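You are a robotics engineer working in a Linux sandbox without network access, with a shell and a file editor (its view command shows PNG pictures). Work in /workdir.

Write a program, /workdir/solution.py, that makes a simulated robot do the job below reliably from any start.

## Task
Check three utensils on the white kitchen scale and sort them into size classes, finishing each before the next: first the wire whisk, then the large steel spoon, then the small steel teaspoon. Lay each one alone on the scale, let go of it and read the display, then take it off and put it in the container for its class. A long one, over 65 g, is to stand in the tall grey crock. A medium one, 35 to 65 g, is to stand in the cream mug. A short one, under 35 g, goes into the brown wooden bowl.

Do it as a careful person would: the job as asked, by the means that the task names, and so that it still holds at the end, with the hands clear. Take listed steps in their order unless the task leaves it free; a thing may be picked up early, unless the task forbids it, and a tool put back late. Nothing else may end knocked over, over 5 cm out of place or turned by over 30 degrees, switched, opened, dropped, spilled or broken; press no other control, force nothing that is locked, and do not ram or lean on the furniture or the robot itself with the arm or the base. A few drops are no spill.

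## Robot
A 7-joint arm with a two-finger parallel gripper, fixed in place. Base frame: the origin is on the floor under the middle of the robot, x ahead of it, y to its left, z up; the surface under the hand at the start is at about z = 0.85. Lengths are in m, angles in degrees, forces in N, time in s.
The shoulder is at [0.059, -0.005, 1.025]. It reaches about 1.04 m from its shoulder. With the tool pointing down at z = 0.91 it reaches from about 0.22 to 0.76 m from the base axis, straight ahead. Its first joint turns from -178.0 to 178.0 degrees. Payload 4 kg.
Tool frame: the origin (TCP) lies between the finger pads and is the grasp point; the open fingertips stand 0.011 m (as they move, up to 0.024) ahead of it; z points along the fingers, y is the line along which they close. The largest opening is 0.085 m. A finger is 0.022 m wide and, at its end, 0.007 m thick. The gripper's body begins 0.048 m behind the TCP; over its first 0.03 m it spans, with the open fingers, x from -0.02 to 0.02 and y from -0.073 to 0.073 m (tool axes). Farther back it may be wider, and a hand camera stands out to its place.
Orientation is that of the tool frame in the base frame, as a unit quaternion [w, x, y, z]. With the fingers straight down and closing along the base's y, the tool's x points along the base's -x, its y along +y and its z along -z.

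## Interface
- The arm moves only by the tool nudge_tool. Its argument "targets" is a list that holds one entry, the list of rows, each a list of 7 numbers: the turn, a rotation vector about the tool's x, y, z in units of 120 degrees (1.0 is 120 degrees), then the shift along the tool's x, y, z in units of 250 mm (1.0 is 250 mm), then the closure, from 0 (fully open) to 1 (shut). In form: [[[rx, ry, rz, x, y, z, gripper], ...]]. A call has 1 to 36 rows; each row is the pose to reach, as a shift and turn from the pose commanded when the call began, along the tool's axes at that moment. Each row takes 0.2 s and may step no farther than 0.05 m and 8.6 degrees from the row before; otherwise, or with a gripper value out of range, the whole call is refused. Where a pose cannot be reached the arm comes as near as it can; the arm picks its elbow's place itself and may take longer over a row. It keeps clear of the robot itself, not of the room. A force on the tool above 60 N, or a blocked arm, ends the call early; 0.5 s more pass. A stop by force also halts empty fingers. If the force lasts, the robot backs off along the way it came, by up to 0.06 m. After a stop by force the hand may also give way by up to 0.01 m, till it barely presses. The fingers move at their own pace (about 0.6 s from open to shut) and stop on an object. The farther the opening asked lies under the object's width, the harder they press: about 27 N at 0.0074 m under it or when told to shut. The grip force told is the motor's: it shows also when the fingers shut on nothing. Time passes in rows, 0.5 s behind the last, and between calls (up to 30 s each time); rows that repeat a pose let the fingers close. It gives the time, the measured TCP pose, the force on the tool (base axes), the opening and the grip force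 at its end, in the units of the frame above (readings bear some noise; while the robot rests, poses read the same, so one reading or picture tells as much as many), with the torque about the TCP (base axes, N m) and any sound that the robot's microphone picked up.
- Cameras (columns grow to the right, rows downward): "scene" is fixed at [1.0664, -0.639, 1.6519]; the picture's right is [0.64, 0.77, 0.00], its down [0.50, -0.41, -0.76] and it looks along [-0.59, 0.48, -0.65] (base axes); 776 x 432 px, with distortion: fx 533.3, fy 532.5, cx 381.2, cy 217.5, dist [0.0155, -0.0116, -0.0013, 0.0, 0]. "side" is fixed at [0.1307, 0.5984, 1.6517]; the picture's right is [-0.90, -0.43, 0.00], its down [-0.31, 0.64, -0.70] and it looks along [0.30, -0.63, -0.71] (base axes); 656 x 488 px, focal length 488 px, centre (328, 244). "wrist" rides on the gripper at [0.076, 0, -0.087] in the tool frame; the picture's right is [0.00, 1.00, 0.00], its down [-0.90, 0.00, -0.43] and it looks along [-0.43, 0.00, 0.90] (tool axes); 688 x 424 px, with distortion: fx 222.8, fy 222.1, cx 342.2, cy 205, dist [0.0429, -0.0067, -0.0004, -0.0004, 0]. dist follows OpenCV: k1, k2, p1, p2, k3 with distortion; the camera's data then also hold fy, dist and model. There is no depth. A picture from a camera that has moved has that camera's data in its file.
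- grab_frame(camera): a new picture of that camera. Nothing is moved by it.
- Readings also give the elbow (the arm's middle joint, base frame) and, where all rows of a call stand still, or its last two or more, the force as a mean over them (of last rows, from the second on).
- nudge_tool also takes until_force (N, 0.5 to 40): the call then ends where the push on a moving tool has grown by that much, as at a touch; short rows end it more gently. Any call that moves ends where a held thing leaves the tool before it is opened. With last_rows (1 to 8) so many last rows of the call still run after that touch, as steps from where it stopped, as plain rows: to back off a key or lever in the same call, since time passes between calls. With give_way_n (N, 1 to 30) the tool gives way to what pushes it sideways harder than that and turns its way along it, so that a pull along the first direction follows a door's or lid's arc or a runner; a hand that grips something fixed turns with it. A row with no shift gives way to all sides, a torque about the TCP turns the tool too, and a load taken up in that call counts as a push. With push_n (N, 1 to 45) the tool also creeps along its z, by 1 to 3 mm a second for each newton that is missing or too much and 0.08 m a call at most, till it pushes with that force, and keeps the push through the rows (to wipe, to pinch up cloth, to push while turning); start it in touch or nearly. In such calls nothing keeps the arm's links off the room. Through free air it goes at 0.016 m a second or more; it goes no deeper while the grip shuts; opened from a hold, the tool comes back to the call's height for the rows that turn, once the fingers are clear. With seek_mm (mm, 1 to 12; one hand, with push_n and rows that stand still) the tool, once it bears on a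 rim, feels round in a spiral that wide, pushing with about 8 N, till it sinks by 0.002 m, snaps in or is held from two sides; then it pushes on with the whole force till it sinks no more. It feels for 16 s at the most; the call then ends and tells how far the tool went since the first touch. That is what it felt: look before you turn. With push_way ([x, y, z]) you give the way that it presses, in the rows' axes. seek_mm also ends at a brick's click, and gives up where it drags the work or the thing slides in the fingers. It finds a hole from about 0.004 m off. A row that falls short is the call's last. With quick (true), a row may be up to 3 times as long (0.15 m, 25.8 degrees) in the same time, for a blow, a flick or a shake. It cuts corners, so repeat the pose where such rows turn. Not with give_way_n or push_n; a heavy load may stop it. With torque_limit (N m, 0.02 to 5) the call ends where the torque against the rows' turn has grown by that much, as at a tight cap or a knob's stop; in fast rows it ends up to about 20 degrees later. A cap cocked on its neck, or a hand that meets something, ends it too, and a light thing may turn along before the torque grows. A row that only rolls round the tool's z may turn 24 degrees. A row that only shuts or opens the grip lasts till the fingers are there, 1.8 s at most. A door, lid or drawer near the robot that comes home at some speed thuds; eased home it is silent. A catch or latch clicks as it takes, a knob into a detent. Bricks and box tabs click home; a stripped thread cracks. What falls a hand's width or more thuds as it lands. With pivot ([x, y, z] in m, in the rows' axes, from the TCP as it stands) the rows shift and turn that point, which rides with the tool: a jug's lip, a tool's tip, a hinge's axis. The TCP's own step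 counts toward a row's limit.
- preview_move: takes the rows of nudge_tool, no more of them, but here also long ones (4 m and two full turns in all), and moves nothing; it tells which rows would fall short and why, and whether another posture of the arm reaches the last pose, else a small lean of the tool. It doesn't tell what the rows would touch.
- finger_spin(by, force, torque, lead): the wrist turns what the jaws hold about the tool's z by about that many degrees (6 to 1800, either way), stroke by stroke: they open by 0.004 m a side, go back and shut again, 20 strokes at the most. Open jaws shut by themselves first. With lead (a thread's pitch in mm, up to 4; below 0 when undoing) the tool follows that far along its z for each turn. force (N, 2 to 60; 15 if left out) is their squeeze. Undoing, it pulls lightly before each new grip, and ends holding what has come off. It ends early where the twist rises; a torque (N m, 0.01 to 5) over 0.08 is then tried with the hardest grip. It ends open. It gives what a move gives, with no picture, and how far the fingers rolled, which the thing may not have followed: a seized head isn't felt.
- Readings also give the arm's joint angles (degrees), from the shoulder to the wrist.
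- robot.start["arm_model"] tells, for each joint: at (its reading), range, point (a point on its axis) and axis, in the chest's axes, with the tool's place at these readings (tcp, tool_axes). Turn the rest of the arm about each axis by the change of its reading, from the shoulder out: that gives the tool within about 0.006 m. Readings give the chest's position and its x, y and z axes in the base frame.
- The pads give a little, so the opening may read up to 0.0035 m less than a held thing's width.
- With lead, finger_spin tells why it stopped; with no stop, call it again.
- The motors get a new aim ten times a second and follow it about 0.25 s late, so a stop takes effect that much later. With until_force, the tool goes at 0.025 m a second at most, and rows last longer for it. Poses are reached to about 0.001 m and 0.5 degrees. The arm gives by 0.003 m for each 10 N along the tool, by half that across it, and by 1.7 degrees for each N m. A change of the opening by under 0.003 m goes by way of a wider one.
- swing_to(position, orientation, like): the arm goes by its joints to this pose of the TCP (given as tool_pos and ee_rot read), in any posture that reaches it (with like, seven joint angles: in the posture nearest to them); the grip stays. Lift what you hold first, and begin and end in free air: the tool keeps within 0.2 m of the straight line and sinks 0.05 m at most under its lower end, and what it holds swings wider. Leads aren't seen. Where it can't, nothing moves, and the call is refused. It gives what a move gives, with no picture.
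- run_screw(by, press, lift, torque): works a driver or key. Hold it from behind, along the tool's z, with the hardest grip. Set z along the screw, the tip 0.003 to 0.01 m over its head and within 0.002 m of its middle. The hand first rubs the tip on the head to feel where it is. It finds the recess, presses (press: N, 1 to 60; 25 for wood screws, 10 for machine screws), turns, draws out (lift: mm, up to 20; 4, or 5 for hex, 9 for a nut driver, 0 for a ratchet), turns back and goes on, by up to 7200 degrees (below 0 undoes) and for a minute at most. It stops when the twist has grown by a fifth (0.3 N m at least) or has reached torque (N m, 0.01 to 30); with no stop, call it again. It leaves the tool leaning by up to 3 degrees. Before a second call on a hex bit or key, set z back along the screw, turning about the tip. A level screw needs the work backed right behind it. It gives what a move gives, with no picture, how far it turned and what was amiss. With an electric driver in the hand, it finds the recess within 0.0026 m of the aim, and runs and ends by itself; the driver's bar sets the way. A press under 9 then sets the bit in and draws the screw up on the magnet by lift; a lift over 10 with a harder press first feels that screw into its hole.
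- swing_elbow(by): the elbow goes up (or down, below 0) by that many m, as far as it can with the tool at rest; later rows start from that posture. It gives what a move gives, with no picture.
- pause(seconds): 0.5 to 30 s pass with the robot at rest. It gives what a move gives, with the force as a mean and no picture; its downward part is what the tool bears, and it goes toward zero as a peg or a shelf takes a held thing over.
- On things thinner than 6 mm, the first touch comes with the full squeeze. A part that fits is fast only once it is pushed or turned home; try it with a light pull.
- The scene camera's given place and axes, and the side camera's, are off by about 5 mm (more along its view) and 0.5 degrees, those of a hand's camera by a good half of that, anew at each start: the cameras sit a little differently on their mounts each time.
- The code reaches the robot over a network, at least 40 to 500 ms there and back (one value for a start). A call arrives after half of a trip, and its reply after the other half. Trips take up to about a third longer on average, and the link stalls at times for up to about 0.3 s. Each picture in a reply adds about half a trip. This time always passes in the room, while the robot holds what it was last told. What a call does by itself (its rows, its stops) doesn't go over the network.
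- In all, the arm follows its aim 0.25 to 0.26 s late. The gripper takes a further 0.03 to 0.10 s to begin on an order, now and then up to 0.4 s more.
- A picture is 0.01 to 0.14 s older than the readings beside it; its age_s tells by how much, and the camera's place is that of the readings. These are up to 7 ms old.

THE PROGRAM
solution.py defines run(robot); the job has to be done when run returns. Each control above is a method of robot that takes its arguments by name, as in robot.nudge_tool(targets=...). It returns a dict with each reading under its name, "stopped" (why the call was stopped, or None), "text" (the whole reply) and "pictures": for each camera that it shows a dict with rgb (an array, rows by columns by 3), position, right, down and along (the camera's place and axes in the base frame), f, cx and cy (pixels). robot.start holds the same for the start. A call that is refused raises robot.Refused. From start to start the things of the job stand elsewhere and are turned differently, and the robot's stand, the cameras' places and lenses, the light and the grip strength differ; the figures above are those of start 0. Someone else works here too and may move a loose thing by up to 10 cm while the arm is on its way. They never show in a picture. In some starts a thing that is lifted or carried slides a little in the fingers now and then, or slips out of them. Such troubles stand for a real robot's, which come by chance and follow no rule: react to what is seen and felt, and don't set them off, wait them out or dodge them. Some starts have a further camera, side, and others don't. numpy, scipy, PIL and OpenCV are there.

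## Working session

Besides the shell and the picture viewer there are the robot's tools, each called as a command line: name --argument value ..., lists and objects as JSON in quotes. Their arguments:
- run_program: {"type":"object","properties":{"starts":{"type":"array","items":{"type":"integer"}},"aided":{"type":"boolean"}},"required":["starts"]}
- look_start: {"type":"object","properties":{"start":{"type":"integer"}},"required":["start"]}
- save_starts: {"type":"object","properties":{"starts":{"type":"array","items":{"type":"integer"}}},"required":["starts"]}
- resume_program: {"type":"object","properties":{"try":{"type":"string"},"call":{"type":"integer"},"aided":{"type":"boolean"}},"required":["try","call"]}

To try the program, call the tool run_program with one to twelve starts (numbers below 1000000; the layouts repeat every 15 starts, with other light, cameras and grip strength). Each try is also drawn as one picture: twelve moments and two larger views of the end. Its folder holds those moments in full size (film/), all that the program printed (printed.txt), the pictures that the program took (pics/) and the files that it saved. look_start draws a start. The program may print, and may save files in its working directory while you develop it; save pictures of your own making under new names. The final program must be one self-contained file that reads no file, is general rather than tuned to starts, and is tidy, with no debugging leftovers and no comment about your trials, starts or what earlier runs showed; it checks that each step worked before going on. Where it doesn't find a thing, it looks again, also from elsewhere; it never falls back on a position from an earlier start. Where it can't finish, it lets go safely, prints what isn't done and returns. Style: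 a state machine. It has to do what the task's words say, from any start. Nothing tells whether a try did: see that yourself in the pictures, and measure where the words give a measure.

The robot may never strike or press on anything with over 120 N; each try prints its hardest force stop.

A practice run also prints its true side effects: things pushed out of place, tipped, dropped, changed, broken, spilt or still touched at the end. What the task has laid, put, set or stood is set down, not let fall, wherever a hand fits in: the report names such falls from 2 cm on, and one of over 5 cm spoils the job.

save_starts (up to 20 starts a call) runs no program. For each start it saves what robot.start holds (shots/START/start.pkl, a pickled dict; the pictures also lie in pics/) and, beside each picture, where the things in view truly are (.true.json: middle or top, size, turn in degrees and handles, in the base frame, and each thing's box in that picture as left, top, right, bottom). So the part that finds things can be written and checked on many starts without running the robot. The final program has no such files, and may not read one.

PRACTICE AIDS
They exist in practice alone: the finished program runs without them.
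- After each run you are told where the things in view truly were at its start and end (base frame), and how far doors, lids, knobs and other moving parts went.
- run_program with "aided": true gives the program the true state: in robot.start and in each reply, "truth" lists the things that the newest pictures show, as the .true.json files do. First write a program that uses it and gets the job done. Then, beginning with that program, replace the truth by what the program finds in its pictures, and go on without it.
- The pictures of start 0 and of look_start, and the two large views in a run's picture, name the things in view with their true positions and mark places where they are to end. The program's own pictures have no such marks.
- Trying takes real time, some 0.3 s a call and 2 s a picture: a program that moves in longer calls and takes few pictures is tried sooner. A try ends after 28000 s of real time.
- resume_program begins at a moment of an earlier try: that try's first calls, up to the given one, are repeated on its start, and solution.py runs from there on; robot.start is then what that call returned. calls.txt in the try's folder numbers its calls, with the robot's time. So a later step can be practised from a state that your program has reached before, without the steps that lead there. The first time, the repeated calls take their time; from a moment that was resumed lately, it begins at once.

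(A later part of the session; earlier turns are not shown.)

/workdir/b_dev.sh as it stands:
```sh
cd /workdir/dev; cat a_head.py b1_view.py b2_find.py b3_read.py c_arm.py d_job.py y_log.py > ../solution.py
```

run_program --starts '[101,202,303,404,505,606,707,808,909,1010,1111,1212]'

```text
start 101: the program ran to its end; ended at 461 s after 201 calls; force stops 0; side effects: none; picture: runs/019_start101/film.png
truly, at the start (base frame, m): whisk middle [0.321, -0.397, 0.873], turned -130.0 degrees; kitchen scale pan top [0.468, -0.104, 0.868], turned -90.0 degrees; utensil crock middle [0.803, 0.19, 0.93], turned 150.0 degrees; tablespoon middle [0.384, 0.294, 0.859], turned 166.0 degrees; mug middle [0.7, -0.182, 0.897], turned -90.0 degrees; teaspoon middle [0.295, 0.061, 0.857], turned -123.0 degrees; wooden bowl middle [0.552, 0.118, 0.882], turned 4.0 degrees; kitchen scale tare button middle [0.364, -0.159, 0.869], slid to -0.0 (shut 0.0, open 0.002); kitchen scale middle [0.45, -0.104, 0.859], turned -90.0 degrees
truly, at the end (base frame, m): whisk middle [0.817, 0.192, 0.97], turned -162.0 degrees; kitchen scale pan top [0.468, -0.104, 0.868], turned -90.0 degrees; utensil crock middle [0.803, 0.19, 0.93], turned 150.0 degrees; tablespoon middle [0.73, -0.169, 0.934], turned 164.0 degrees; mug middle [0.7, -0.182, 0.897], turned -90.0 degrees; teaspoon middle [0.587, 0.122, 0.895], turned -171.0 degrees; wooden bowl middle [0.554, 0.119, 0.882], turned 0.0 degrees; kitchen scale middle [0.45, -0.104, 0.859], turned -90.0 degrees; kitchen scale tare button middle [0.364, -0.159, 0.869], slid to -0.0 (shut 0.0, open 0.002)
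truly, parts that move: kitchen scale tare button slides from 0 (shut) to 2 (open) mm: -0 at the start, -0 to -0 on the way, -0 at the end; left hot plate heat dial turns from 210 (shut) to 0 (open) degrees: 210 at the start, 210 to 210 on the way, 210 at the end; dial turns from 0 (shut) to 355 (open) degrees: 0 at the start, 0 to 0 on the way, 0 at the end
whisk: 75 g, for the crock
whisk: in the crock
tablespoon: it is not seen between the fingers
tablespoon: 46 g, for the mug
tablespoon: in the mug
teaspoon: 24 g, for the bowl
teaspoon: in the bowl

start 202: the program ran to its end; ended at 470 s after 207 calls; force stops 0; side effects: none; picture: runs/019_start202/film.png
truly, at the start (base frame, m): whisk middle [0.319, -0.462, 0.873], turned -52.0 degrees; kitchen scale pan top [0.418, -0.088, 0.868], turned -90.0 degrees; utensil crock middle [0.785, 0.225, 0.93], turned -81.0 degrees; tablespoon middle [0.289, 0.156, 0.859], turned -124.0 degrees; mug middle [0.622, -0.131, 0.897], turned 116.0 degrees; teaspoon middle [0.369, 0.311, 0.857], turned -169.0 degrees; wooden bowl middle [0.548, 0.137, 0.882], turned 131.0 degrees
truly, at the end (base frame, m): whisk middle [0.798, 0.23, 0.97], turned -157.0 degrees; kitchen scale pan top [0.418, -0.088, 0.868], turned -90.0 degrees; utensil crock middle [0.785, 0.225, 0.93], turned -81.0 degrees; tablespoon middle [0.659, -0.156, 0.934], turned 165.0 degrees; mug middle [0.622, -0.131, 0.897], turned 116.0 degrees; teaspoon middle [0.578, 0.145, 0.895], turned -165.0 degrees; wooden bowl middle [0.548, 0.137, 0.882], turned 131.0 degrees; kitchen scale middle [0.4, -0.088, 0.859], turned -90.0 degrees; kitchen scale tare button middle [0.314, -0.143, 0.869], slid to -0.0 (shut 0.0, open 0.002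)
truly, parts that move: kitchen scale tare button slides from 0 (shut) to 2 (open) mm: -0 at the start, -0 to -0 on the way, -0 at the end; left hot plate heat dial turns from 210 (shut) to 0 (open) degrees: 210 at the start, 210 to 210 on the way, 210 at the end; dial turns from 0 (shut) to 355 (open) degrees: 0 at the start, 0 to 0 on the way, 0 at the end; right hot plate heat dial turns from 210 (shut) to 0 (open) degrees: 210 at the start, 210 to 210 on the way, 210 at the end
whisk: 75 g, for the crock
whisk: in the crock
tablespoon: the handle is not in the fingers
tablespoon: 46 g, for the mug
tablespoon: in the mug
teaspoon: 24 g, for the bowl
teaspoon: in the bowl

start 303: the program ran to its end; ended at 633 s after 258 calls; force stops 0; side effects: none; picture: runs/019_start303/film.png
truly, at the start (base frame, m): whisk middle [0.356, -0.166, 0.873], turned 84.0 degrees; kitchen scale pan top [0.34, 0.15, 0.868], turned -90.0 degrees; utensil crock middle [0.665, 0.23, 0.93], turned -180.0 degrees; tablespoon middle [0.252, 0.33, 0.859], turned 0.0 degrees; mug middle [0.545, 0.083, 0.897], turned -46.0 degrees; teaspoon middle [0.32, 0.624, 0.857], turned 135.0 degrees; wooden bowl middle [0.614, 0.511, 0.882], turned -172.0 degrees; trivet middle [0.527, -0.125, 0.859], turned -86.0 degrees; kitchen scale tare button middle [0.236, 0.095, 0.869], slid to -0.0 (shut 0.0, open 0.002); kitchen scale middle [0.322, 0.15, 0.859], turned -90.0 degrees
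truly, at the end (base frame, m): whisk middle [0.677, 0.237, 0.97], turned -152.0 degrees; kitchen scale pan top [0.34, 0.15, 0.868], turned -90.0 degrees; utensil crock middle [0.665, 0.23, 0.93], turned -180.0 degrees; tablespoon middle [0.552, 0.072, 0.934], turned 130.0 degrees; mug middle [0.545, 0.083, 0.897], turned -46.0 degrees; teaspoon middle [0.633, 0.531, 0.895], turned -149.0 degrees; wooden bowl middle [0.614, 0.511, 0.882], turned -172.0 degrees; enamel milk pot middle [0.859, 0.272, 0.9], turned -115.0 degrees; kitchen scale middle [0.322, 0.15, 0.859], turned -90.0 degrees; cereal tin lid middle [0.945, 0.55, 0.989], turned -84.0 degrees
truly, parts that move: kitchen scale tare button slides from 0 (shut) to 2 (open) mm: -0 at the start, -0 to -0 on the way, -0 at the end; left hot plate heat dial turns from 210 (shut) to 0 (open) degrees: 210 at the start, 210 to 210 on the way, 210 at the end; dial turns from 0 (shut) to 355 (open) degrees: 0 at the start, 0 to 0 on the way, 0 at the end; right hot plate heat dial turns from 210 (shut) to 0 (open) degrees: 210 at the start, 210 to 210 on the way, 210 at the end
whisk: 75 g, for the crock
whisk: in the crock
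tablespoon: it is not seen between the fingers
tablespoon: 46 g, for the mug
tablespoon: in the mug
teaspoon: the handle is not in the fingers
teaspoon: it was not found
teaspoon: 24 g, for the bowl
teaspoon: in the bowl

start 404: the program ran to its end; ended at 694 s after 262 calls; force stops 0; side effects: none; picture: runs/019_start404/film.png
truly, at the start (base frame, m): whisk middle [0.567, -0.096, 0.873], turned -5.0 degrees; kitchen scale pan top [0.484, 0.178, 0.868], turned -45.0 degrees; utensil crock middle [0.644, 0.461, 0.93], turned 36.0 degrees; tablespoon middle [0.306, 0.107, 0.859], turned 129.0 degrees; mug middle [0.703, 0.287, 0.897], turned -45.0 degrees; teaspoon middle [0.356, 0.339, 0.857], turned 28.0 degrees; wooden bowl middle [0.417, 0.525, 0.882], turned -131.0 degrees; kitchen scale tare button middle [0.45, 0.065, 0.869], slid to -0.0 (shut 0.0, open 0.002); kitchen scale middle [0.472, 0.165, 0.859], turned -45.0 degrees
truly, at the end (base frame, m): whisk middle [0.567, -0.096, 0.873], turned -5.0 degrees; kitchen scale pan top [0.484, 0.178, 0.868], turned -45.0 degrees; utensil crock middle [0.644, 0.461, 0.93], turned 36.0 degrees; tablespoon middle [0.306, 0.107, 0.859], turned 129.0 degrees; mug middle [0.703, 0.287, 0.897], turned -45.0 degrees; teaspoon middle [0.356, 0.339, 0.857], turned 28.0 degrees; wooden bowl middle [0.417, 0.525, 0.882], turned -131.0 degrees; wooden tray middle [0.181, 0.897, 0.881], turned 42.0 degrees; ramekin middle [0.227, 1.004, 0.882], turned -48.0 degrees; cereal bowl middle [0.115, 0.844, 0.893], turned -48.0 degrees; strawberry middle [0.096, 0.853, 0.909], turned -23.0 degrees; lid middle [0.523, 1.047, 0.942], turned 67.0 degrees; honey jar middle [0.523, 1.047, 0.898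], turned 67.0 degrees; long life milk carton middle [0.604, 0.951, 0.951], turned -35.0 degrees; cereal tin middle [0.633, 0.775, 0.92], turned -39.0 degrees; cereal tin lid middle [0.633, 0.775, 0.989], turned -39.0 degrees
truly, parts that move: kitchen scale tare button slides from 0 (shut) to 2 (open) mm: -0 at the start, -0 to -0 on the way, -0 at the end; left hot plate heat dial turns from 210 (shut) to 0 (open) degrees: 210 at the start, 210 to 210 on the way, 210 at the end; right hot plate heat dial turns from 210 (shut) to 0 (open) degrees: 210 at the start, 210 to 210 on the way, 210 at the end
whisk: it was not found
whisk: it is not seen between the fingers
whisk: a move was stopped
whisk: the whisk is out of reach
whisk: it is not seen between the fingers
whisk: it was not found
whisk: it is not seen between the fingers
whisk: it was not found
whisk: it is not seen between the fingers
whisk: it is not seen between the fingers
whisk: it is not seen between the fingers
whisk: it is not seen between the fingers
whisk: a move was stopped
whisk: it is not seen between the fingers
whisk: a move was stopped
Not done: whisk, tablespoon, teaspoon

start 505: the program ran to its end; ended at 449 s after 212 calls; force stops 0; side effects: none; picture: runs/019_start505/film.png
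truly, at the start (base frame, m): whisk middle [0.27, -0.032, 0.872], turned 15.0 degrees; kitchen scale pan top [0.418, 0.143, 0.868], turned -90.0 degrees; utensil crock middle [0.688, 0.317, 0.93], turned -154.0 degrees; tablespoon middle [0.246, 0.537, 0.859], turned -147.0 degrees; mug middle [0.763, 0.138, 0.897], turned -8.0 degrees; teaspoon middle [0.373, 0.347, 0.857], turned 63.0 degrees; wooden bowl middle [0.483, 0.549, 0.882], turned 56.0 degrees; kitchen scale tare button middle [0.314, 0.088, 0.869], slid to -0.0 (shut 0.0, open 0.002); kitchen scale middle [0.4, 0.143, 0.859], turned -90.0 degrees
truly, at the end (base frame, m): whisk middle [0.701, 0.323, 0.97], turned -152.0 degrees; kitchen scale pan top [0.418, 0.143, 0.868], turned -90.0 degrees; utensil crock middle [0.688, 0.317, 0.93], turned -154.0 degrees; tablespoon middle [0.775, 0.146, 0.934], turned -166.0 degrees; mug middle [0.763, 0.138, 0.897], turned -8.0 degrees; teaspoon middle [0.504, 0.576, 0.895], turned -128.0 degrees; wooden bowl middle [0.483, 0.549, 0.882], turned 56.0 degrees; kitchen scale middle [0.4, 0.143, 0.859], turned -90.0 degrees; kitchen scale tare button middle [0.314, 0.088, 0.869], slid to -0.0 (shut 0.0, open 0.002)
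truly, parts that move: kitchen scale tare button slides from 0 (shut) to 2 (open) mm: -0 at the start, -0 to -0 on the way, -0 at the end; left hot plate heat dial turns from 210 (shut) to 0 (open) degrees: 210 at the start, 210 to 210 on the way, 210 at the end; dial turns from 0 (shut) to 355 (open) degrees: 0 at the start, 0 to 0 on the way, 0 at the end; right hot plate heat dial turns from 210 (shut) to 0 (open) degrees: 210 at the start, 210 to 210 on the way, 210 at the end
whisk: 75 g, for the crock
whisk: the handle is not in the fingers
whisk: in the crock
tablespoon: 46 g, for the mug
tablespoon: it is not seen between the fingers
tablespoon: in the mug
teaspoon: 24 g, for the bowl
teaspoon: in the bowl

start 606: the program ran to its end; ended at 392 s after 185 calls; force stops 0; side effects: none; picture: runs/019_start606/film.png
truly, at the start (base frame, m): whisk middle [0.416, -0.115, 0.873], turned -117.0 degrees; kitchen scale pan top [0.468, 0.173, 0.868], turned -90.0 degrees; utensil crock middle [0.726, 0.263, 0.93], turned -137.0 degrees; tablespoon middle [0.397, 0.373, 0.859], turned 4.0 degrees; mug middle [0.745, 0.058, 0.897], turned -1.0 degrees; teaspoon middle [0.39, 0.669, 0.857], turned -66.0 degrees; wooden bowl middle [0.595, 0.547, 0.882], turned 14.0 degrees; kitchen scale tare button middle [0.364, 0.118, 0.869], slid to -0.0 (shut 0.0, open 0.002); kitchen scale middle [0.45, 0.173, 0.859], turned -90.0 degrees
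truly, at the end (base frame, m): whisk middle [0.741, 0.264, 0.97], turned -164.0 degrees; kitchen scale pan top [0.468, 0.173, 0.868], turned -90.0 degrees; utensil crock middle [0.726, 0.263, 0.93], turned -137.0 degrees; tablespoon middle [0.757, 0.063, 0.934], turned -177.0 degrees; mug middle [0.745, 0.058, 0.897], turned -1.0 degrees; teaspoon middle [0.616, 0.57, 0.895], turned -134.0 degrees; wooden bowl middle [0.596, 0.548, 0.882], turned 16.0 degrees; kitchen scale middle [0.45, 0.173, 0.859], turned -90.0 degrees; kitchen scale tare button middle [0.364, 0.118, 0.869], slid to -0.0 (shut 0.0, open 0.002)
truly, parts that move: kitchen scale tare button slides from 0 (shut) to 2 (open) mm: -0 at the start, -0 to -0 on the way, -0 at the end; left hot plate heat dial turns from 210 (shut) to 0 (open) degrees: 210 at the start, 210 to 210 on the way, 210 at the end; right hot plate heat dial turns from 210 (shut) to 0 (open) degrees: 210 at the start, 210 to 210 on the way, 210 at the end; dial turns from 0 (shut) to 355 (open) degrees: 0 at the start, 0 to 0 on the way, 0 at the end
whisk: 75 g, for the crock
whisk: in the crock
tablespoon: 46 g, for the mug
tablespoon: in the mug
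teaspoon: 24 g, for the bowl
teaspoon: in the bowl

start 707: the program ran to its end; ended at 393 s after 193 calls; force stops 0; side effects: none; picture: runs/019_start707/film.png
truly, at the start (base frame, m): whisk middle [0.706, 0.014, 0.873], turned 131.0 degrees; kitchen scale pan top [0.481, 0.181, 0.868], turned -45.0 degrees; utensil crock middle [0.478, 0.639, 0.93], turned 179.0 degrees; tablespoon middle [0.247, 0.119, 0.859], turned 140.0 degrees; mug middle [0.701, 0.29, 0.897], turned -45.0 degrees; teaspoon middle [0.305, 0.251, 0.857], turned -37.0 degrees; wooden bowl middle [0.229, 0.513, 0.882], turned -94.0 degrees; kitchen scale tare button middle [0.447, 0.068, 0.869], slid to -0.0 (shut 0.0, open 0.002); kitchen scale middle [0.469, 0.168, 0.859], turned -45.0 degrees
truly, at the end (base frame, m): whisk middle [0.49, 0.649, 0.97], turned -126.0 degrees; kitchen scale pan top [0.481, 0.181, 0.868], turned -45.0 degrees; utensil crock middle [0.478, 0.639, 0.93], turned 179.0 degrees; tablespoon middle [0.716, 0.314, 0.934], turned -156.0 degrees; mug middle [0.701, 0.29, 0.897], turned -45.0 degrees; teaspoon middle [0.243, 0.547, 0.896], turned -109.0 degrees; wooden bowl middle [0.229, 0.513, 0.882], turned -94.0 degrees; kitchen scale middle [0.469, 0.168, 0.859], turned -45.0 degrees
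truly, parts that move: kitchen scale tare button slides from 0 (shut) to 2 (open) mm: -0 at the start, -0 to -0 on the way, -0 at the end; left hot plate heat dial turns from 210 (shut) to 0 (open) degrees: 210 at the start, 210 to 210 on the way, 210 at the end; right hot plate heat dial turns from 210 (shut) to 0 (open) degrees: 210 at the start, 210 to 210 on the way, 210 at the end; dial turns from 0 (shut) to 355 (open) degrees: 0 at the start, 0 to 0 on the way, 0 at the end
whisk: 75 g, for the crock
whisk: in the crock
tablespoon: 46 g, for the mug
tablespoon: in the mug
teaspoon: 24 g, for the bowl
teaspoon: in the bowl

start 808: the program ran to its end; ended at 390 s after 187 calls; force stops 0; side effects: none; picture: runs/019_start808/film.png
truly, at the start (base frame, m): whisk middle [0.651, -0.139, 0.873], turned -162.0 degrees; kitchen scale pan top [0.505, 0.157, 0.868], turned -45.0 degrees; utensil crock middle [0.594, 0.395, 0.93], turned -99.0 degrees; tablespoon middle [0.287, 0.294, 0.859], turned -30.0 degrees; mug middle [0.716, 0.242, 0.897], turned 126.0 degrees; teaspoon middle [0.204, 0.49, 0.857], turned -27.0 degrees; wooden bowl middle [0.451, 0.66, 0.882], turned -14.0 degrees; kitchen scale middle [0.492, 0.144, 0.859], turned -45.0 degrees; kitchen scale tare button middle [0.47, 0.045, 0.869], slid to -0.0 (shut 0.0, open 0.002)
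truly, at the end (base frame, m): whisk middle [0.609, 0.398, 0.97], turned -150.0 degrees; kitchen scale pan top [0.505, 0.157, 0.868], turned -45.0 degrees; utensil crock middle [0.594, 0.395, 0.93], turned -99.0 degrees; tablespoon middle [0.756, 0.236, 0.934], turned -166.0 degrees; mug middle [0.716, 0.242, 0.897], turned 126.0 degrees; teaspoon middle [0.47, 0.689, 0.895], turned -124.0 degrees; wooden bowl middle [0.451, 0.662, 0.882], turned -17.0 degrees; cereal tin lid middle [0.562, 0.845, 0.989], turned -39.0 degrees; cereal tin middle [0.562, 0.845, 0.92], turned -39.0 degrees; enamel milk pot middle [0.785, 0.61, 0.9], turned -70.0 degrees
truly, parts that move: kitchen scale tare button slides from 0 (shut) to 2 (open) mm: -0 at the start, -0 to -0 on the way, -0 at the end; left hot plate heat dial turns from 210 (shut) to 0 (open) degrees: 210 at the start, 210 to 210 on the way, 210 at the end; dial turns from 0 (shut) to 355 (open) degrees: 0 at the start, 0 to 0 on the way, 0 at the end; right hot plate heat dial turns from 210 (shut) to 0 (open) degrees: 210 at the start, 210 to 210 on the way, 210 at the end
whisk: 75 g, for the crock
whisk: in the crock
tablespoon: 46 g, for the mug
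tablespoon: in the mug
teaspoon: 24 g, for the bowl
teaspoon: in the bowl

start 909: the program ran to its end; ended at 459 s after 207 calls; force stops 0; side effects: none; picture: runs/019_start909/film.png
truly, at the start (base frame, m): whisk middle [0.296, -0.518, 0.873], turned 38.0 degrees; kitchen scale pan top [0.418, -0.255, 0.868], turned -90.0 degrees; utensil crock middle [0.637, -0.185, 0.93], turned 167.0 degrees; tablespoon middle [0.411, -0.042, 0.859], turned -177.0 degrees; mug middle [0.65, -0.333, 0.897], turned -90.0 degrees; teaspoon middle [0.298, 0.207, 0.857], turned 15.0 degrees; wooden bowl middle [0.709, 0.062, 0.882], turned 156.0 degrees; kitchen scale middle [0.4, -0.255, 0.859], turned -90.0 degrees; kitchen scale tare button middle [0.314, -0.31, 0.869], slid to -0.0 (shut 0.0, open 0.002)
truly, at the end (base frame, m): whisk middle [0.651, -0.187, 0.97], turned 167.0 degrees; kitchen scale pan top [0.418, -0.255, 0.868], turned -90.0 degrees; utensil crock middle [0.637, -0.185, 0.93], turned 167.0 degrees; tablespoon middle [0.679, -0.306, 0.934], turned -164.0 degrees; mug middle [0.65, -0.333, 0.897], turned -90.0 degrees; teaspoon middle [0.745, 0.06, 0.895], turned -179.0 degrees; wooden bowl middle [0.711, 0.063, 0.882], turned 152.0 degrees; cereal tin lid middle [0.945, 0.05, 0.989], turned -84.0 degrees; cereal tin middle [0.945, 0.05, 0.92], turned -84.0 degrees; enamel milk pot middle [0.937, -0.133, 0.9], turned -115.0 degrees; kitchen scale middle [0.4, -0.255, 0.859], turned -90.0 degrees; strawberry middle [0.654, 0.449, 0.912], turned 106.0 degrees; strawberry middle [0.64, 0.446, 0.891], turned 153.0 degrees
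truly, parts that move: kitchen scale tare button slides from 0 (shut) to 2 (open) mm: -0 at the start, -0 to -0 on the way, -0 at the end; left hot plate heat dial turns from 210 (shut) to 0 (open) degrees: 210 at the start, 210 to 210 on the way, 210 at the end; dial turns from 0 (shut) to 355 (open) degrees: 0 at the start, 0 to 0 on the way, 0 at the end
whisk: 75 g, for the crock
whisk: it is not seen between the fingers
whisk: in the crock
tablespoon: 46 g, for the mug
tablespoon: in the mug
teaspoon: it is not seen between the fingers
teaspoon: 24 g, for the bowl
teaspoon: in the bowl

start 1010: the program ran to its end; ended at 395 s after 188 calls; force stops 0; side effects: none; picture: runs/019_start1010/film.png
truly, at the start (base frame, m): whisk middle [0.298, -0.446, 0.873], turned -116.0 degrees; kitchen scale pan top [0.468, -0.193, 0.868], turned -90.0 degrees; utensil crock middle [0.695, 0.052, 0.93], turned -160.0 degrees; tablespoon middle [0.442, -0.03, 0.859], turned 7.0 degrees; mug middle [0.7, -0.271, 0.897], turned -90.0 degrees; teaspoon middle [0.354, 0.163, 0.857], turned -49.0 degrees; wooden bowl middle [0.528, 0.233, 0.882], turned -180.0 degrees; kitchen scale tare button middle [0.364, -0.248, 0.869], slid to -0.0 (shut 0.0, open 0.002); kitchen scale middle [0.45, -0.193, 0.859], turned -90.0 degrees
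truly, at the end (base frame, m): whisk middle [0.709, 0.049, 0.97], turned -179.0 degrees; kitchen scale pan top [0.468, -0.193, 0.868], turned -90.0 degrees; utensil crock middle [0.695, 0.052, 0.93], turned -160.0 degrees; tablespoon middle [0.729, -0.264, 0.934], turned 159.0 degrees; mug middle [0.7, -0.271, 0.897], turned -90.0 degrees; teaspoon middle [0.559, 0.246, 0.895], turned -157.0 degrees; wooden bowl middle [0.529, 0.234, 0.882], turned 178.0 degrees; kitchen scale middle [0.45, -0.193, 0.859], turned -90.0 degrees; strawberry middle [0.663, 0.522, 0.889], turned -154.0 degrees; strawberry middle [0.704, 0.499, 0.912], turned 106.0 degrees
truly, parts that move: kitchen scale tare button slides from 0 (shut) to 2 (open) mm: -0 at the start, -0 to -0 on the way, -0 at the end; dial turns from 0 (shut) to 355 (open) degrees: 0 at the start, 0 to 0 on the way, 0 at the end
whisk: 75 g, for the crock
whisk: in the crock
tablespoon: 46 g, for the mug
tablespoon: in the mug
teaspoon: 24 g, for the bowl
teaspoon: in the bowl

start 1111: the program ran to its end; ended at 522 s after 211 calls; force stops 0; side effects: none; picture: runs/019_start1111/film.png
truly, at the start (base frame, m): whisk middle [0.583, -0.024, 0.873], turned 90.0 degrees; kitchen scale pan top [0.445, 0.217, 0.868], turned -45.0 degrees; utensil crock middle [0.441, 0.653, 0.93], turned 52.0 degrees; tablespoon middle [0.235, 0.306, 0.859], turned 32.0 degrees; mug middle [0.692, 0.335, 0.897], turned 122.0 degrees; teaspoon middle [0.133, 0.424, 0.857], turned 26.0 degrees; wooden bowl middle [0.242, 0.564, 0.882], turned 46.0 degrees
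truly, at the end (base frame, m): whisk middle [0.455, 0.662, 0.97], turned -124.0 degrees; kitchen scale pan top [0.445, 0.217, 0.868], turned -45.0 degrees; utensil crock middle [0.441, 0.653, 0.93], turned 52.0 degrees; tablespoon middle [0.728, 0.334, 0.934], turned -153.0 degrees; mug middle [0.692, 0.335, 0.897], turned 122.0 degrees; teaspoon middle [0.248, 0.591, 0.895], turned -82.0 degrees; wooden bowl middle [0.242, 0.564, 0.882], turned 47.0 degrees; kitchen scale middle [0.432, 0.204, 0.859], turned -45.0 degrees
truly, parts that move: kitchen scale tare button slides from 0 (shut) to 2 (open) mm: -0 at the start, -0 to -0 on the way, -0 at the end; left hot plate heat dial turns from 210 (shut) to 0 (open) degrees: 210 at the start, 210 to 210 on the way, 210 at the end; dial turns from 0 (shut) to 355 (open) degrees: 0 at the start, 0 to 0 on the way, 0 at the end; right hot plate heat dial turns from 210 (shut) to 0 (open) degrees: 210 at the start, 210 to 210 on the way, 210 at the end
whisk: the handle is not in the fingers
whisk: 75 g, for the crock
whisk: in the crock
tablespoon: 46 g, for the mug
tablespoon: in the mug
teaspoon: 24 g, for the bowl
teaspoon: it is not seen between the fingers
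teaspoon: in the bowl

start 1212: the program ran to its end; ended at 399 s after 198 calls; force stops 0; side effects: none; picture: runs/019_start1212/film.png
truly, at the start (base frame, m): whisk middle [0.711, -0.091, 0.873], turned -33.0 degrees; kitchen scale pan top [0.495, 0.167, 0.868], turned -45.0 degrees; utensil crock middle [0.631, 0.443, 0.93], turned 57.0 degrees; tablespoon middle [0.312, 0.107, 0.859], turned 129.0 degrees; mug middle [0.755, 0.265, 0.897], turned -130.0 degrees; teaspoon middle [0.161, 0.474, 0.857], turned 145.0 degrees; wooden bowl middle [0.379, 0.639, 0.882], turned 146.0 degrees; kitchen scale middle [0.482, 0.154, 0.859], turned -45.0 degrees; kitchen scale tare button middle [0.46, 0.055, 0.869], slid to -0.0 (shut 0.0, open 0.002)
truly, at the end (base frame, m): whisk middle [0.646, 0.447, 0.97], turned -149.0 degrees; kitchen scale pan top [0.495, 0.167, 0.868], turned -45.0 degrees; utensil crock middle [0.631, 0.443, 0.93], turned 57.0 degrees; tablespoon middle [0.794, 0.291, 0.934], turned -160.0 degrees; mug middle [0.755, 0.265, 0.897], turned -130.0 degrees; teaspoon middle [0.393, 0.668, 0.895], turned -116.0 degrees; wooden bowl middle [0.379, 0.639, 0.882], turned 146.0 degrees; cereal tin lid middle [0.633, 0.775, 0.989], turned -39.0 degrees; strawberry middle [0.144, 0.851, 0.912], turned 151.0 degrees; strawberry middle [0.137, 0.839, 0.891], turned -162.0 degrees; cereal tin middle [0.633, 0.775, 0.92], turned -39.0 degrees; strawberry middle [0.099, 0.838, 0.889], turned -109.0 degrees; strawberry middle [0.139, 0.879, 0.891], turned 57.0 degrees; cereal bowl middle [0.113, 0.863, 0.893], turned -45.0 degrees; strawberry middle [0.118, 0.862, 0.882], turned -176.0 degrees; strawberry middle [0.093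, 0.871, 0.909], turned -21.0 degrees
truly, parts that move: kitchen scale tare button slides from 0 (shut) to 2 (open) mm: -0 at the start, -0 to -0 on the way, -0 at the end; left hot plate heat dial turns from 210 (shut) to 0 (open) degrees: 210 at the start, 210 to 210 on the way, 210 at the end; dial turns from 0 (shut) to 355 (open) degrees: 0 at the start, 0 to 0 on the way, 0 at the end
whisk: 75 g, for the crock
whisk: in the crock
tablespoon: it is not seen between the fingers
tablespoon: 46 g, for the mug
tablespoon: in the mug
teaspoon: 24 g, for the bowl
teaspoon: in the bowl
```

View /workdir/runs/019_start404/film.png

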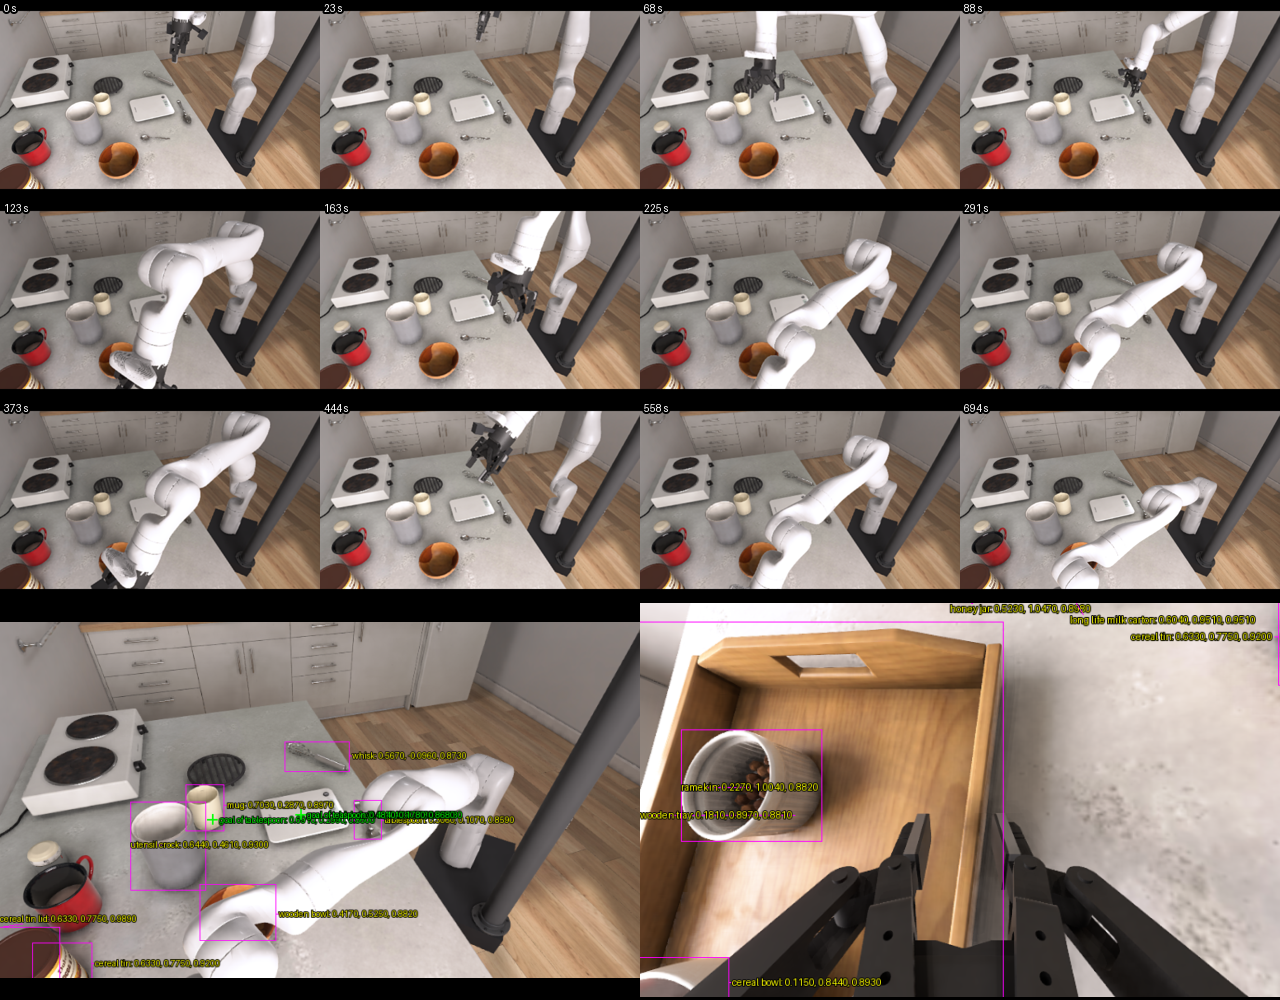

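```bash
cd /workdir && cp solution.py solution_019.py; ls runs/019_start404 runs/019_start404/pics | head -40; cat runs/019_start404/calls.txt | cut -c1-170 | head -90
```

```text
runs/019_start404:
calls.txt
film
film.png
pics
printed.txt
solution.py

runs/019_start404/pics:
000_scene.json
000_scene.png
000_side.json
000_side.png
000_wrist.json
000_wrist.png
005_wrist.json
005_wrist.png
008_wrist.json
008_wrist.png
011_wrist.json
011_wrist.png
013_wrist.json
013_wrist.png
016_wrist.json
016_wrist.png
018_wrist.json
018_wrist.png
021_wrist.json
021_wrist.png
023_wrist.json
023_wrist.png
026_wrist.json
026_wrist.png
028_wrist.json
028_wrist.png
031_wrist.json
031_wrist.png
033_wrist.json
033_wrist.png
036_wrist.json
1 0.8 s nudge_tool
2 5.3 s swing_to
3 10.4 s swing_to
4 10.7 s grab_frame
5 14.0 s swing_to
6 14.2 s grab_frame
7 16.8 s swing_to
8 17.0 s grab_frame
9 20.4 s swing_to
10 20.7 s grab_frame
11 23.3 s swing_to
12 23.5 s grab_frame
13 26.8 s swing_to
14 27.1 s grab_frame
15 29.6 s swing_to
16 29.8 s grab_frame
17 33.2 s swing_to
18 33.4 s grab_frame
19 46.0 s swing_to
20 46.2 s grab_frame
21 49.0 s swing_to
22 49.2 s grab_frame
23 54.2 s swing_to
24 54.4 s grab_frame
25 59.0 s swing_to
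26 59.3 s grab_frame
27 68.1 s swing_to
28 68.4 s grab_frame
29 75.3 s swing_to
30 75.5 s grab_frame
31 81.9 s swing_to
32 85.4 s swing_to
33 85.7 s grab_frame
34 88.4 s swing_to
35 88.6 s grab_frame
36 95.2 s swing_to
37 95.5 s grab_frame
38 100.2 s swing_to
39 100.4 s grab_frame
40 104.8 s swing_to
41 105.0 s grab_frame
42 109.8 s swing_to
43 110.0 s grab_frame
44 115.1 s swing_to
45 118.1 s swing_to
46 118.3 s grab_frame
47 122.6 s swing_to
48 122.8 s grab_frame
49 127.6 s swing_to
50 127.8 s grab_frame
51 135.6 s swing_to
52 135.8 s grab_frame
53 140.7 s swing_to
54 140.9 s grab_frame
55 146.0 s swing_to
56 146.3 s grab_frame
57 154.4 s swing_to
58 154.7 s grab_frame
59 157.2 s nudge_tool
60 158.2 s nudge_tool
61 162.8 s swing_to
62 163.1 s grab_frame
63 166.5 s swing_to
64 166.7 s grab_frame
65 169.6 s swing_to
66 169.9 s grab_frame
67 173.3 s swing_to
68 173.6 s grab_frame
69 176.5 s swing_to
70 176.7 s grab_frame
71 180.1 s swing_to
72 180.3 s grab_frame
73 183.3 s swing_to
74 183.5 s grab_frame
75 187.0 s swing_to
76 187.2 s grab_frame
77 207.1 s swing_to
78 211.0 s swing_to
79 211.2 s grab_frame
80 216.7 s swing_to
81 216.9 s grab_frame
82 224.8 s swing_to
83 225.1 s grab_frame
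84 231.7 s nudge_tool
85 234.4 s swing_to
86 234.7 s grab_frame
87 236.0 s nudge_tool
88 241.9 s swing_to
89 243.2 s nudge_tool
90 243.4 s grab_frame
```

```bash
cd /workdir && sh b_dev.sh && cat tmp/sh2.py tmp/vw.py dev/data.py; cat tmp/sc.py; ls tmp
```

```text
import sys; sys.path.insert(0,'dev')
from data import *
ims=[]
for a in sys.argv[1:]:
    d,i=a.split(':'); M=meta('runs/'+d)
    for k in eval('['+i+']'): ims.append(lab(cv2.resize(cv2.imread(M[k]['file'])[:,:,::-1],(600,370),interpolation=cv2.INTER_AREA),f"{d[-2:]} {k} {M[k]['tag']}"))
sheet(ims,'tmp/s.png',3)
import sys; sys.path.insert(0,'dev')
from data import *
S=load('a_head','b1_view','b2_find'); np.set_printoptions(precision=2,suppress=True)
U={u.name:u for u in S.UTENSILS}; ims=[]
for a in sys.argv[1:]:
    d,i,*n=a.split(':'); MM=meta('runs/'+d); idx=eval('['+i+']'); m=MM[idx[0]]; u=U[n[0] if n else m['utensil']]; tr={}
    for k in idx: tr.update(MM[k]['truth'])
    T=true_pose(S,dict(truth=tr),u.name); x,h,z=np.array(u.outline).T; V=[view(S,MM[k]) for k in idx]
    c=S.EdgeMap(V,T,0.17,0.055,0.0012,(x,z)); E=S.utensil_edges(u); p=c.settle(E,np.zeros(3)); s=c.score(E,p); print(a,round(s,2),c.parts,p*1000,tr[u.name]['tilt'])
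    e=c.edges; hsv=np.dstack([(np.angle(e)%(2*np.pi))/2/np.pi*180,np.full(e.shape,255),np.abs(e)*255]).astype(np.uint8)
    A=cv2.resize(u8(c.colours),None,fx=2,fy=2,interpolation=cv2.INTER_CUBIC); B=cv2.resize(cv2.cvtColor(hsv,cv2.COLOR_HSV2RGB),None,fx=2,fy=2)
    z=(p[0]+1j*p[1]+(E[:,0]+1j*E[:,1])*np.exp(1j*p[2]))/c.step
    for q,sg in zip(z,E[:,4]):
        cv2.circle(B,(int((q.real+c.middle[0]+.5)*2),int((q.imag+c.middle[1]+.5)*2)),1,(255,255,255) if sg>0 else (255,0,0),-1)
    ims.append(lab(np.vstack([A,B]),a))
sheet(ims,'tmp/s.png',3)
import pickle,glob,cv2,numpy as np,sys
sys.path.insert(0,'/workdir/dev')
from sheet import sheet,lab
def load(*parts):
    ns={'__name__':'sol'}
    import types; m=types.ModuleType('sol'); sys.modules['sol']=m
    exec(compile(''.join(open('/workdir/dev/'+p+'.py').read() for p in parts),'sol','exec'),m.__dict__); return m
def runs(pat):
    out=[]
    for p in pat.split():
        out+=sorted(glob.glob('/workdir/runs/'+p+'*'),key=lambda d:int(d.split('start')[1].split('_')[0]))
    return out
def meta(d):
    M=pickle.load(open(d+'/meta.pkl','rb'))
    for i,m in enumerate(M): m['file']=f'{d}/v{i:03d}.png'; m['i']=i
    return M
MOUNT={}
def view(S,m,cal=True):
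    p=dict(m,rgb=cv2.imread(m['file'])[:,:,::-1]); v=S.View(p,m['opening'] if m['cam']=='wrist' else None)
    if cal and m['cam']=='wrist':
        d=m['file'].rsplit('/',1)[0]
        if d not in MOUNT:
            M=[x for x in meta(d) if x['cam']=='wrist'][:6]; MOUNT[d]=S.mount_error([view(S,x,False) for x in M],M[0]['tool'])
        v.position=v.position+m['tool'][:3,:3]@MOUNT[d]
    if m.get('held') is not None and m['cam']=='wrist' and hasattr(S,'utensil_spheres'):
        u=[u for u in S.UTENSILS if u.name==m['utensil']][0]; v.hide(S.utensil_spheres(u,m['tool']@m['held']))
    v.hide(np.array([(0.06,0,z,0.06) for z in np.arange(0.76,1.15,0.03)]+[(-0.05,0.165,z,0.04) for z in np.arange(0.76,1.3,0.03)]))
    return v
def true_pose(S,m,n):
    t=m['truth'].get(n)
    if t is None: return None
    c=np.array(t['centre']); y=np.radians(t['yaw'])
    if n=='mug': c=c-0.019*S.heading(y)
    if n=='kitchen scale': y+=np.pi/2
    return S.pose(np.r_[c[:2],0.868 if c[2]>0.8735 and n in('teaspoon','tablespoon') or c[2]>0.878 and n=='whisk' else 0.85],y)
def u8(l): return np.clip(np.exp(l)-8,0,255).astype(np.uint8)
import sys; sys.path.insert(0,'dev')
from data import *
from multiprocessing import Pool
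S=load('a_head','b1_view','b2_find'); np.set_printoptions(precision=2,suppress=True,linewidth=200)
E=S.scale_edges()
def fits(V,near,T0):
    F=[S.judge(V,E,T,S.SCALE_HEIGHT) for T in S.search(V,E,S.SCALE_HEIGHT,S.ALL_TURNS,near,3)]
    ok=lambda X:S.apart(X,T0)<0.012 and abs(S.wrap(S.yaw_of(X)-S.yaw_of(T0)))<.2
    return max([s for s,T in F if ok(T)],default=0),max([s for s,T in F if not ok(T)],default=0)
def one(d):
    M=meta(d); tr={}
    for m in M[:6]: tr.update(m['truth'])
    T0=true_pose(S,dict(truth=tr),'kitchen scale'); V=[view(S,m) for m in M[:6]]
    ranks=[]
    for u in S.UTENSILS:
        Tu=true_pose(S,dict(truth=tr),u.name); F=S.utensil_fits(V,u,lambda T:.85)
        ranks.append(next(((i,round(float(s),2)) for i,(s,T) in enumerate(F) if Tu is not None and S.apart(T,Tu)<.04),None))
    return d[-11:],fits(V,None,T0),[fits([view(S,m)],T0,T0) for m in M if m['tag']=='weigh/look_at_scale'][::2][:3],ranks
with Pool(2) as p: R=p.map(one,runs(sys.argv[1]))
a=np.array([r[1] for r in R]); b=np.array(sum([r[2] for r in R],[]))
print('survey true',np.sort(a[:,0])[:5],'false',np.sort(a[:,1])[-5:],'margin',(a[:,0]-a[:,1]).min()); print('close true',np.sort(b[:,0])[:5],'false',np.sort(b[:,1])[-5:],(b[:,0]-b[:,1]).min())
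for r in R:
    if any(x is None or x[0]>0 or x[1]<.3 for x in r[3]): print(r[0],r[3])
avg.py
cal.py
cal2.py
ev1.py
ev2.py
ev3.py
ev3_look_at_scale.pkl
ev3_look_at_vessel.pkl
ev3_s.pkl
ev3_vessel_from_afar.pkl
ev4.pkl
ev4.py
ev4b.py
fp.pkl
fp.py
ge.py
gl.py
gp.py
hand.py
hd.py
ins.py
lcd.pkl
lcd.py
lcd2.pkl
low.py
low2.py
low3.py
m_scene_0.png
m_scene_12.png
m_scene_6.png
m_side_0.png
m_side_12.png
m_side_6.png
m_wrist_0.png
m_wrist_12.png
m_wrist_6.png
o.txt
o1.py
oc.py
oc2.py
rd.py
rt.py
s.png
s1.png
sc.py
sh2.py
solution_aided_old.py
su.py
tab.py
tr.py
v2.py
v3.py
vc.py
vc2.py
vc3.py
vc4.py
vv.py
vw.py
w1.py
w2.py
```

run_program --starts '[404]' --aided true

```text
start 404: the program ran to its end; ended at 765 s after 341 calls; force stops 0; side effects: none; picture: runs/020_start404/film.png
truly, at the start (base frame, m): whisk middle [0.567, -0.096, 0.873], turned -5.0 degrees; kitchen scale pan top [0.484, 0.178, 0.868], turned -45.0 degrees; utensil crock middle [0.644, 0.461, 0.93], turned 36.0 degrees; tablespoon middle [0.306, 0.107, 0.859], turned 129.0 degrees; mug middle [0.703, 0.287, 0.897], turned -45.0 degrees; teaspoon middle [0.356, 0.339, 0.857], turned 28.0 degrees; wooden bowl middle [0.417, 0.525, 0.882], turned -131.0 degrees; kitchen scale tare button middle [0.45, 0.065, 0.869], slid to -0.0 (shut 0.0, open 0.002); kitchen scale middle [0.472, 0.165, 0.859], turned -45.0 degrees
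truly, at the end (base frame, m): whisk middle [0.656, 0.469, 0.97], turned -137.0 degrees; kitchen scale pan top [0.484, 0.178, 0.868], turned -45.0 degrees; utensil crock middle [0.644, 0.461, 0.93], turned 36.0 degrees; tablespoon middle [0.719, 0.312, 0.934], turned -157.0 degrees; mug middle [0.703, 0.287, 0.897], turned -45.0 degrees; teaspoon middle [0.441, 0.552, 0.895], turned -130.0 degrees; wooden bowl middle [0.418, 0.527, 0.882], turned -136.0 degrees; kitchen scale middle [0.472, 0.165, 0.859], turned -45.0 degrees; kitchen scale tare button middle [0.45, 0.065, 0.869], slid to -0.0 (shut 0.0, open 0.002); cereal tin lid middle [0.633, 0.775, 0.989], turned -39.0 degrees
truly, parts that move: kitchen scale tare button slides from 0 (shut) to 2 (open) mm: -0 at the start, -0 to -0 on the way, -0 at the end; left hot plate heat dial turns from 210 (shut) to 0 (open) degrees: 210 at the start, 210 to 210 on the way, 210 at the end; right hot plate heat dial turns from 210 (shut) to 0 (open) degrees: 210 at the start, 210 to 210 on the way, 210 at the end; dial turns from 0 (shut) to 355 (open) degrees: 0 at the start, 0 to 0 on the way, 0 at the end
whisk: it was not found
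whisk: it is not seen between the fingers
whisk: a move was stopped
whisk: it was not found
whisk: the handle is not in the fingers
whisk: 75 g, for the crock
whisk: in the crock
tablespoon: the handle is not in the fingers
tablespoon: 46 g, for the mug
tablespoon: the handle is not in the fingers
tablespoon: the handle is not in the fingers
tablespoon: in the mug
teaspoon: 24 g, for the bowl
teaspoon: in the bowl
```

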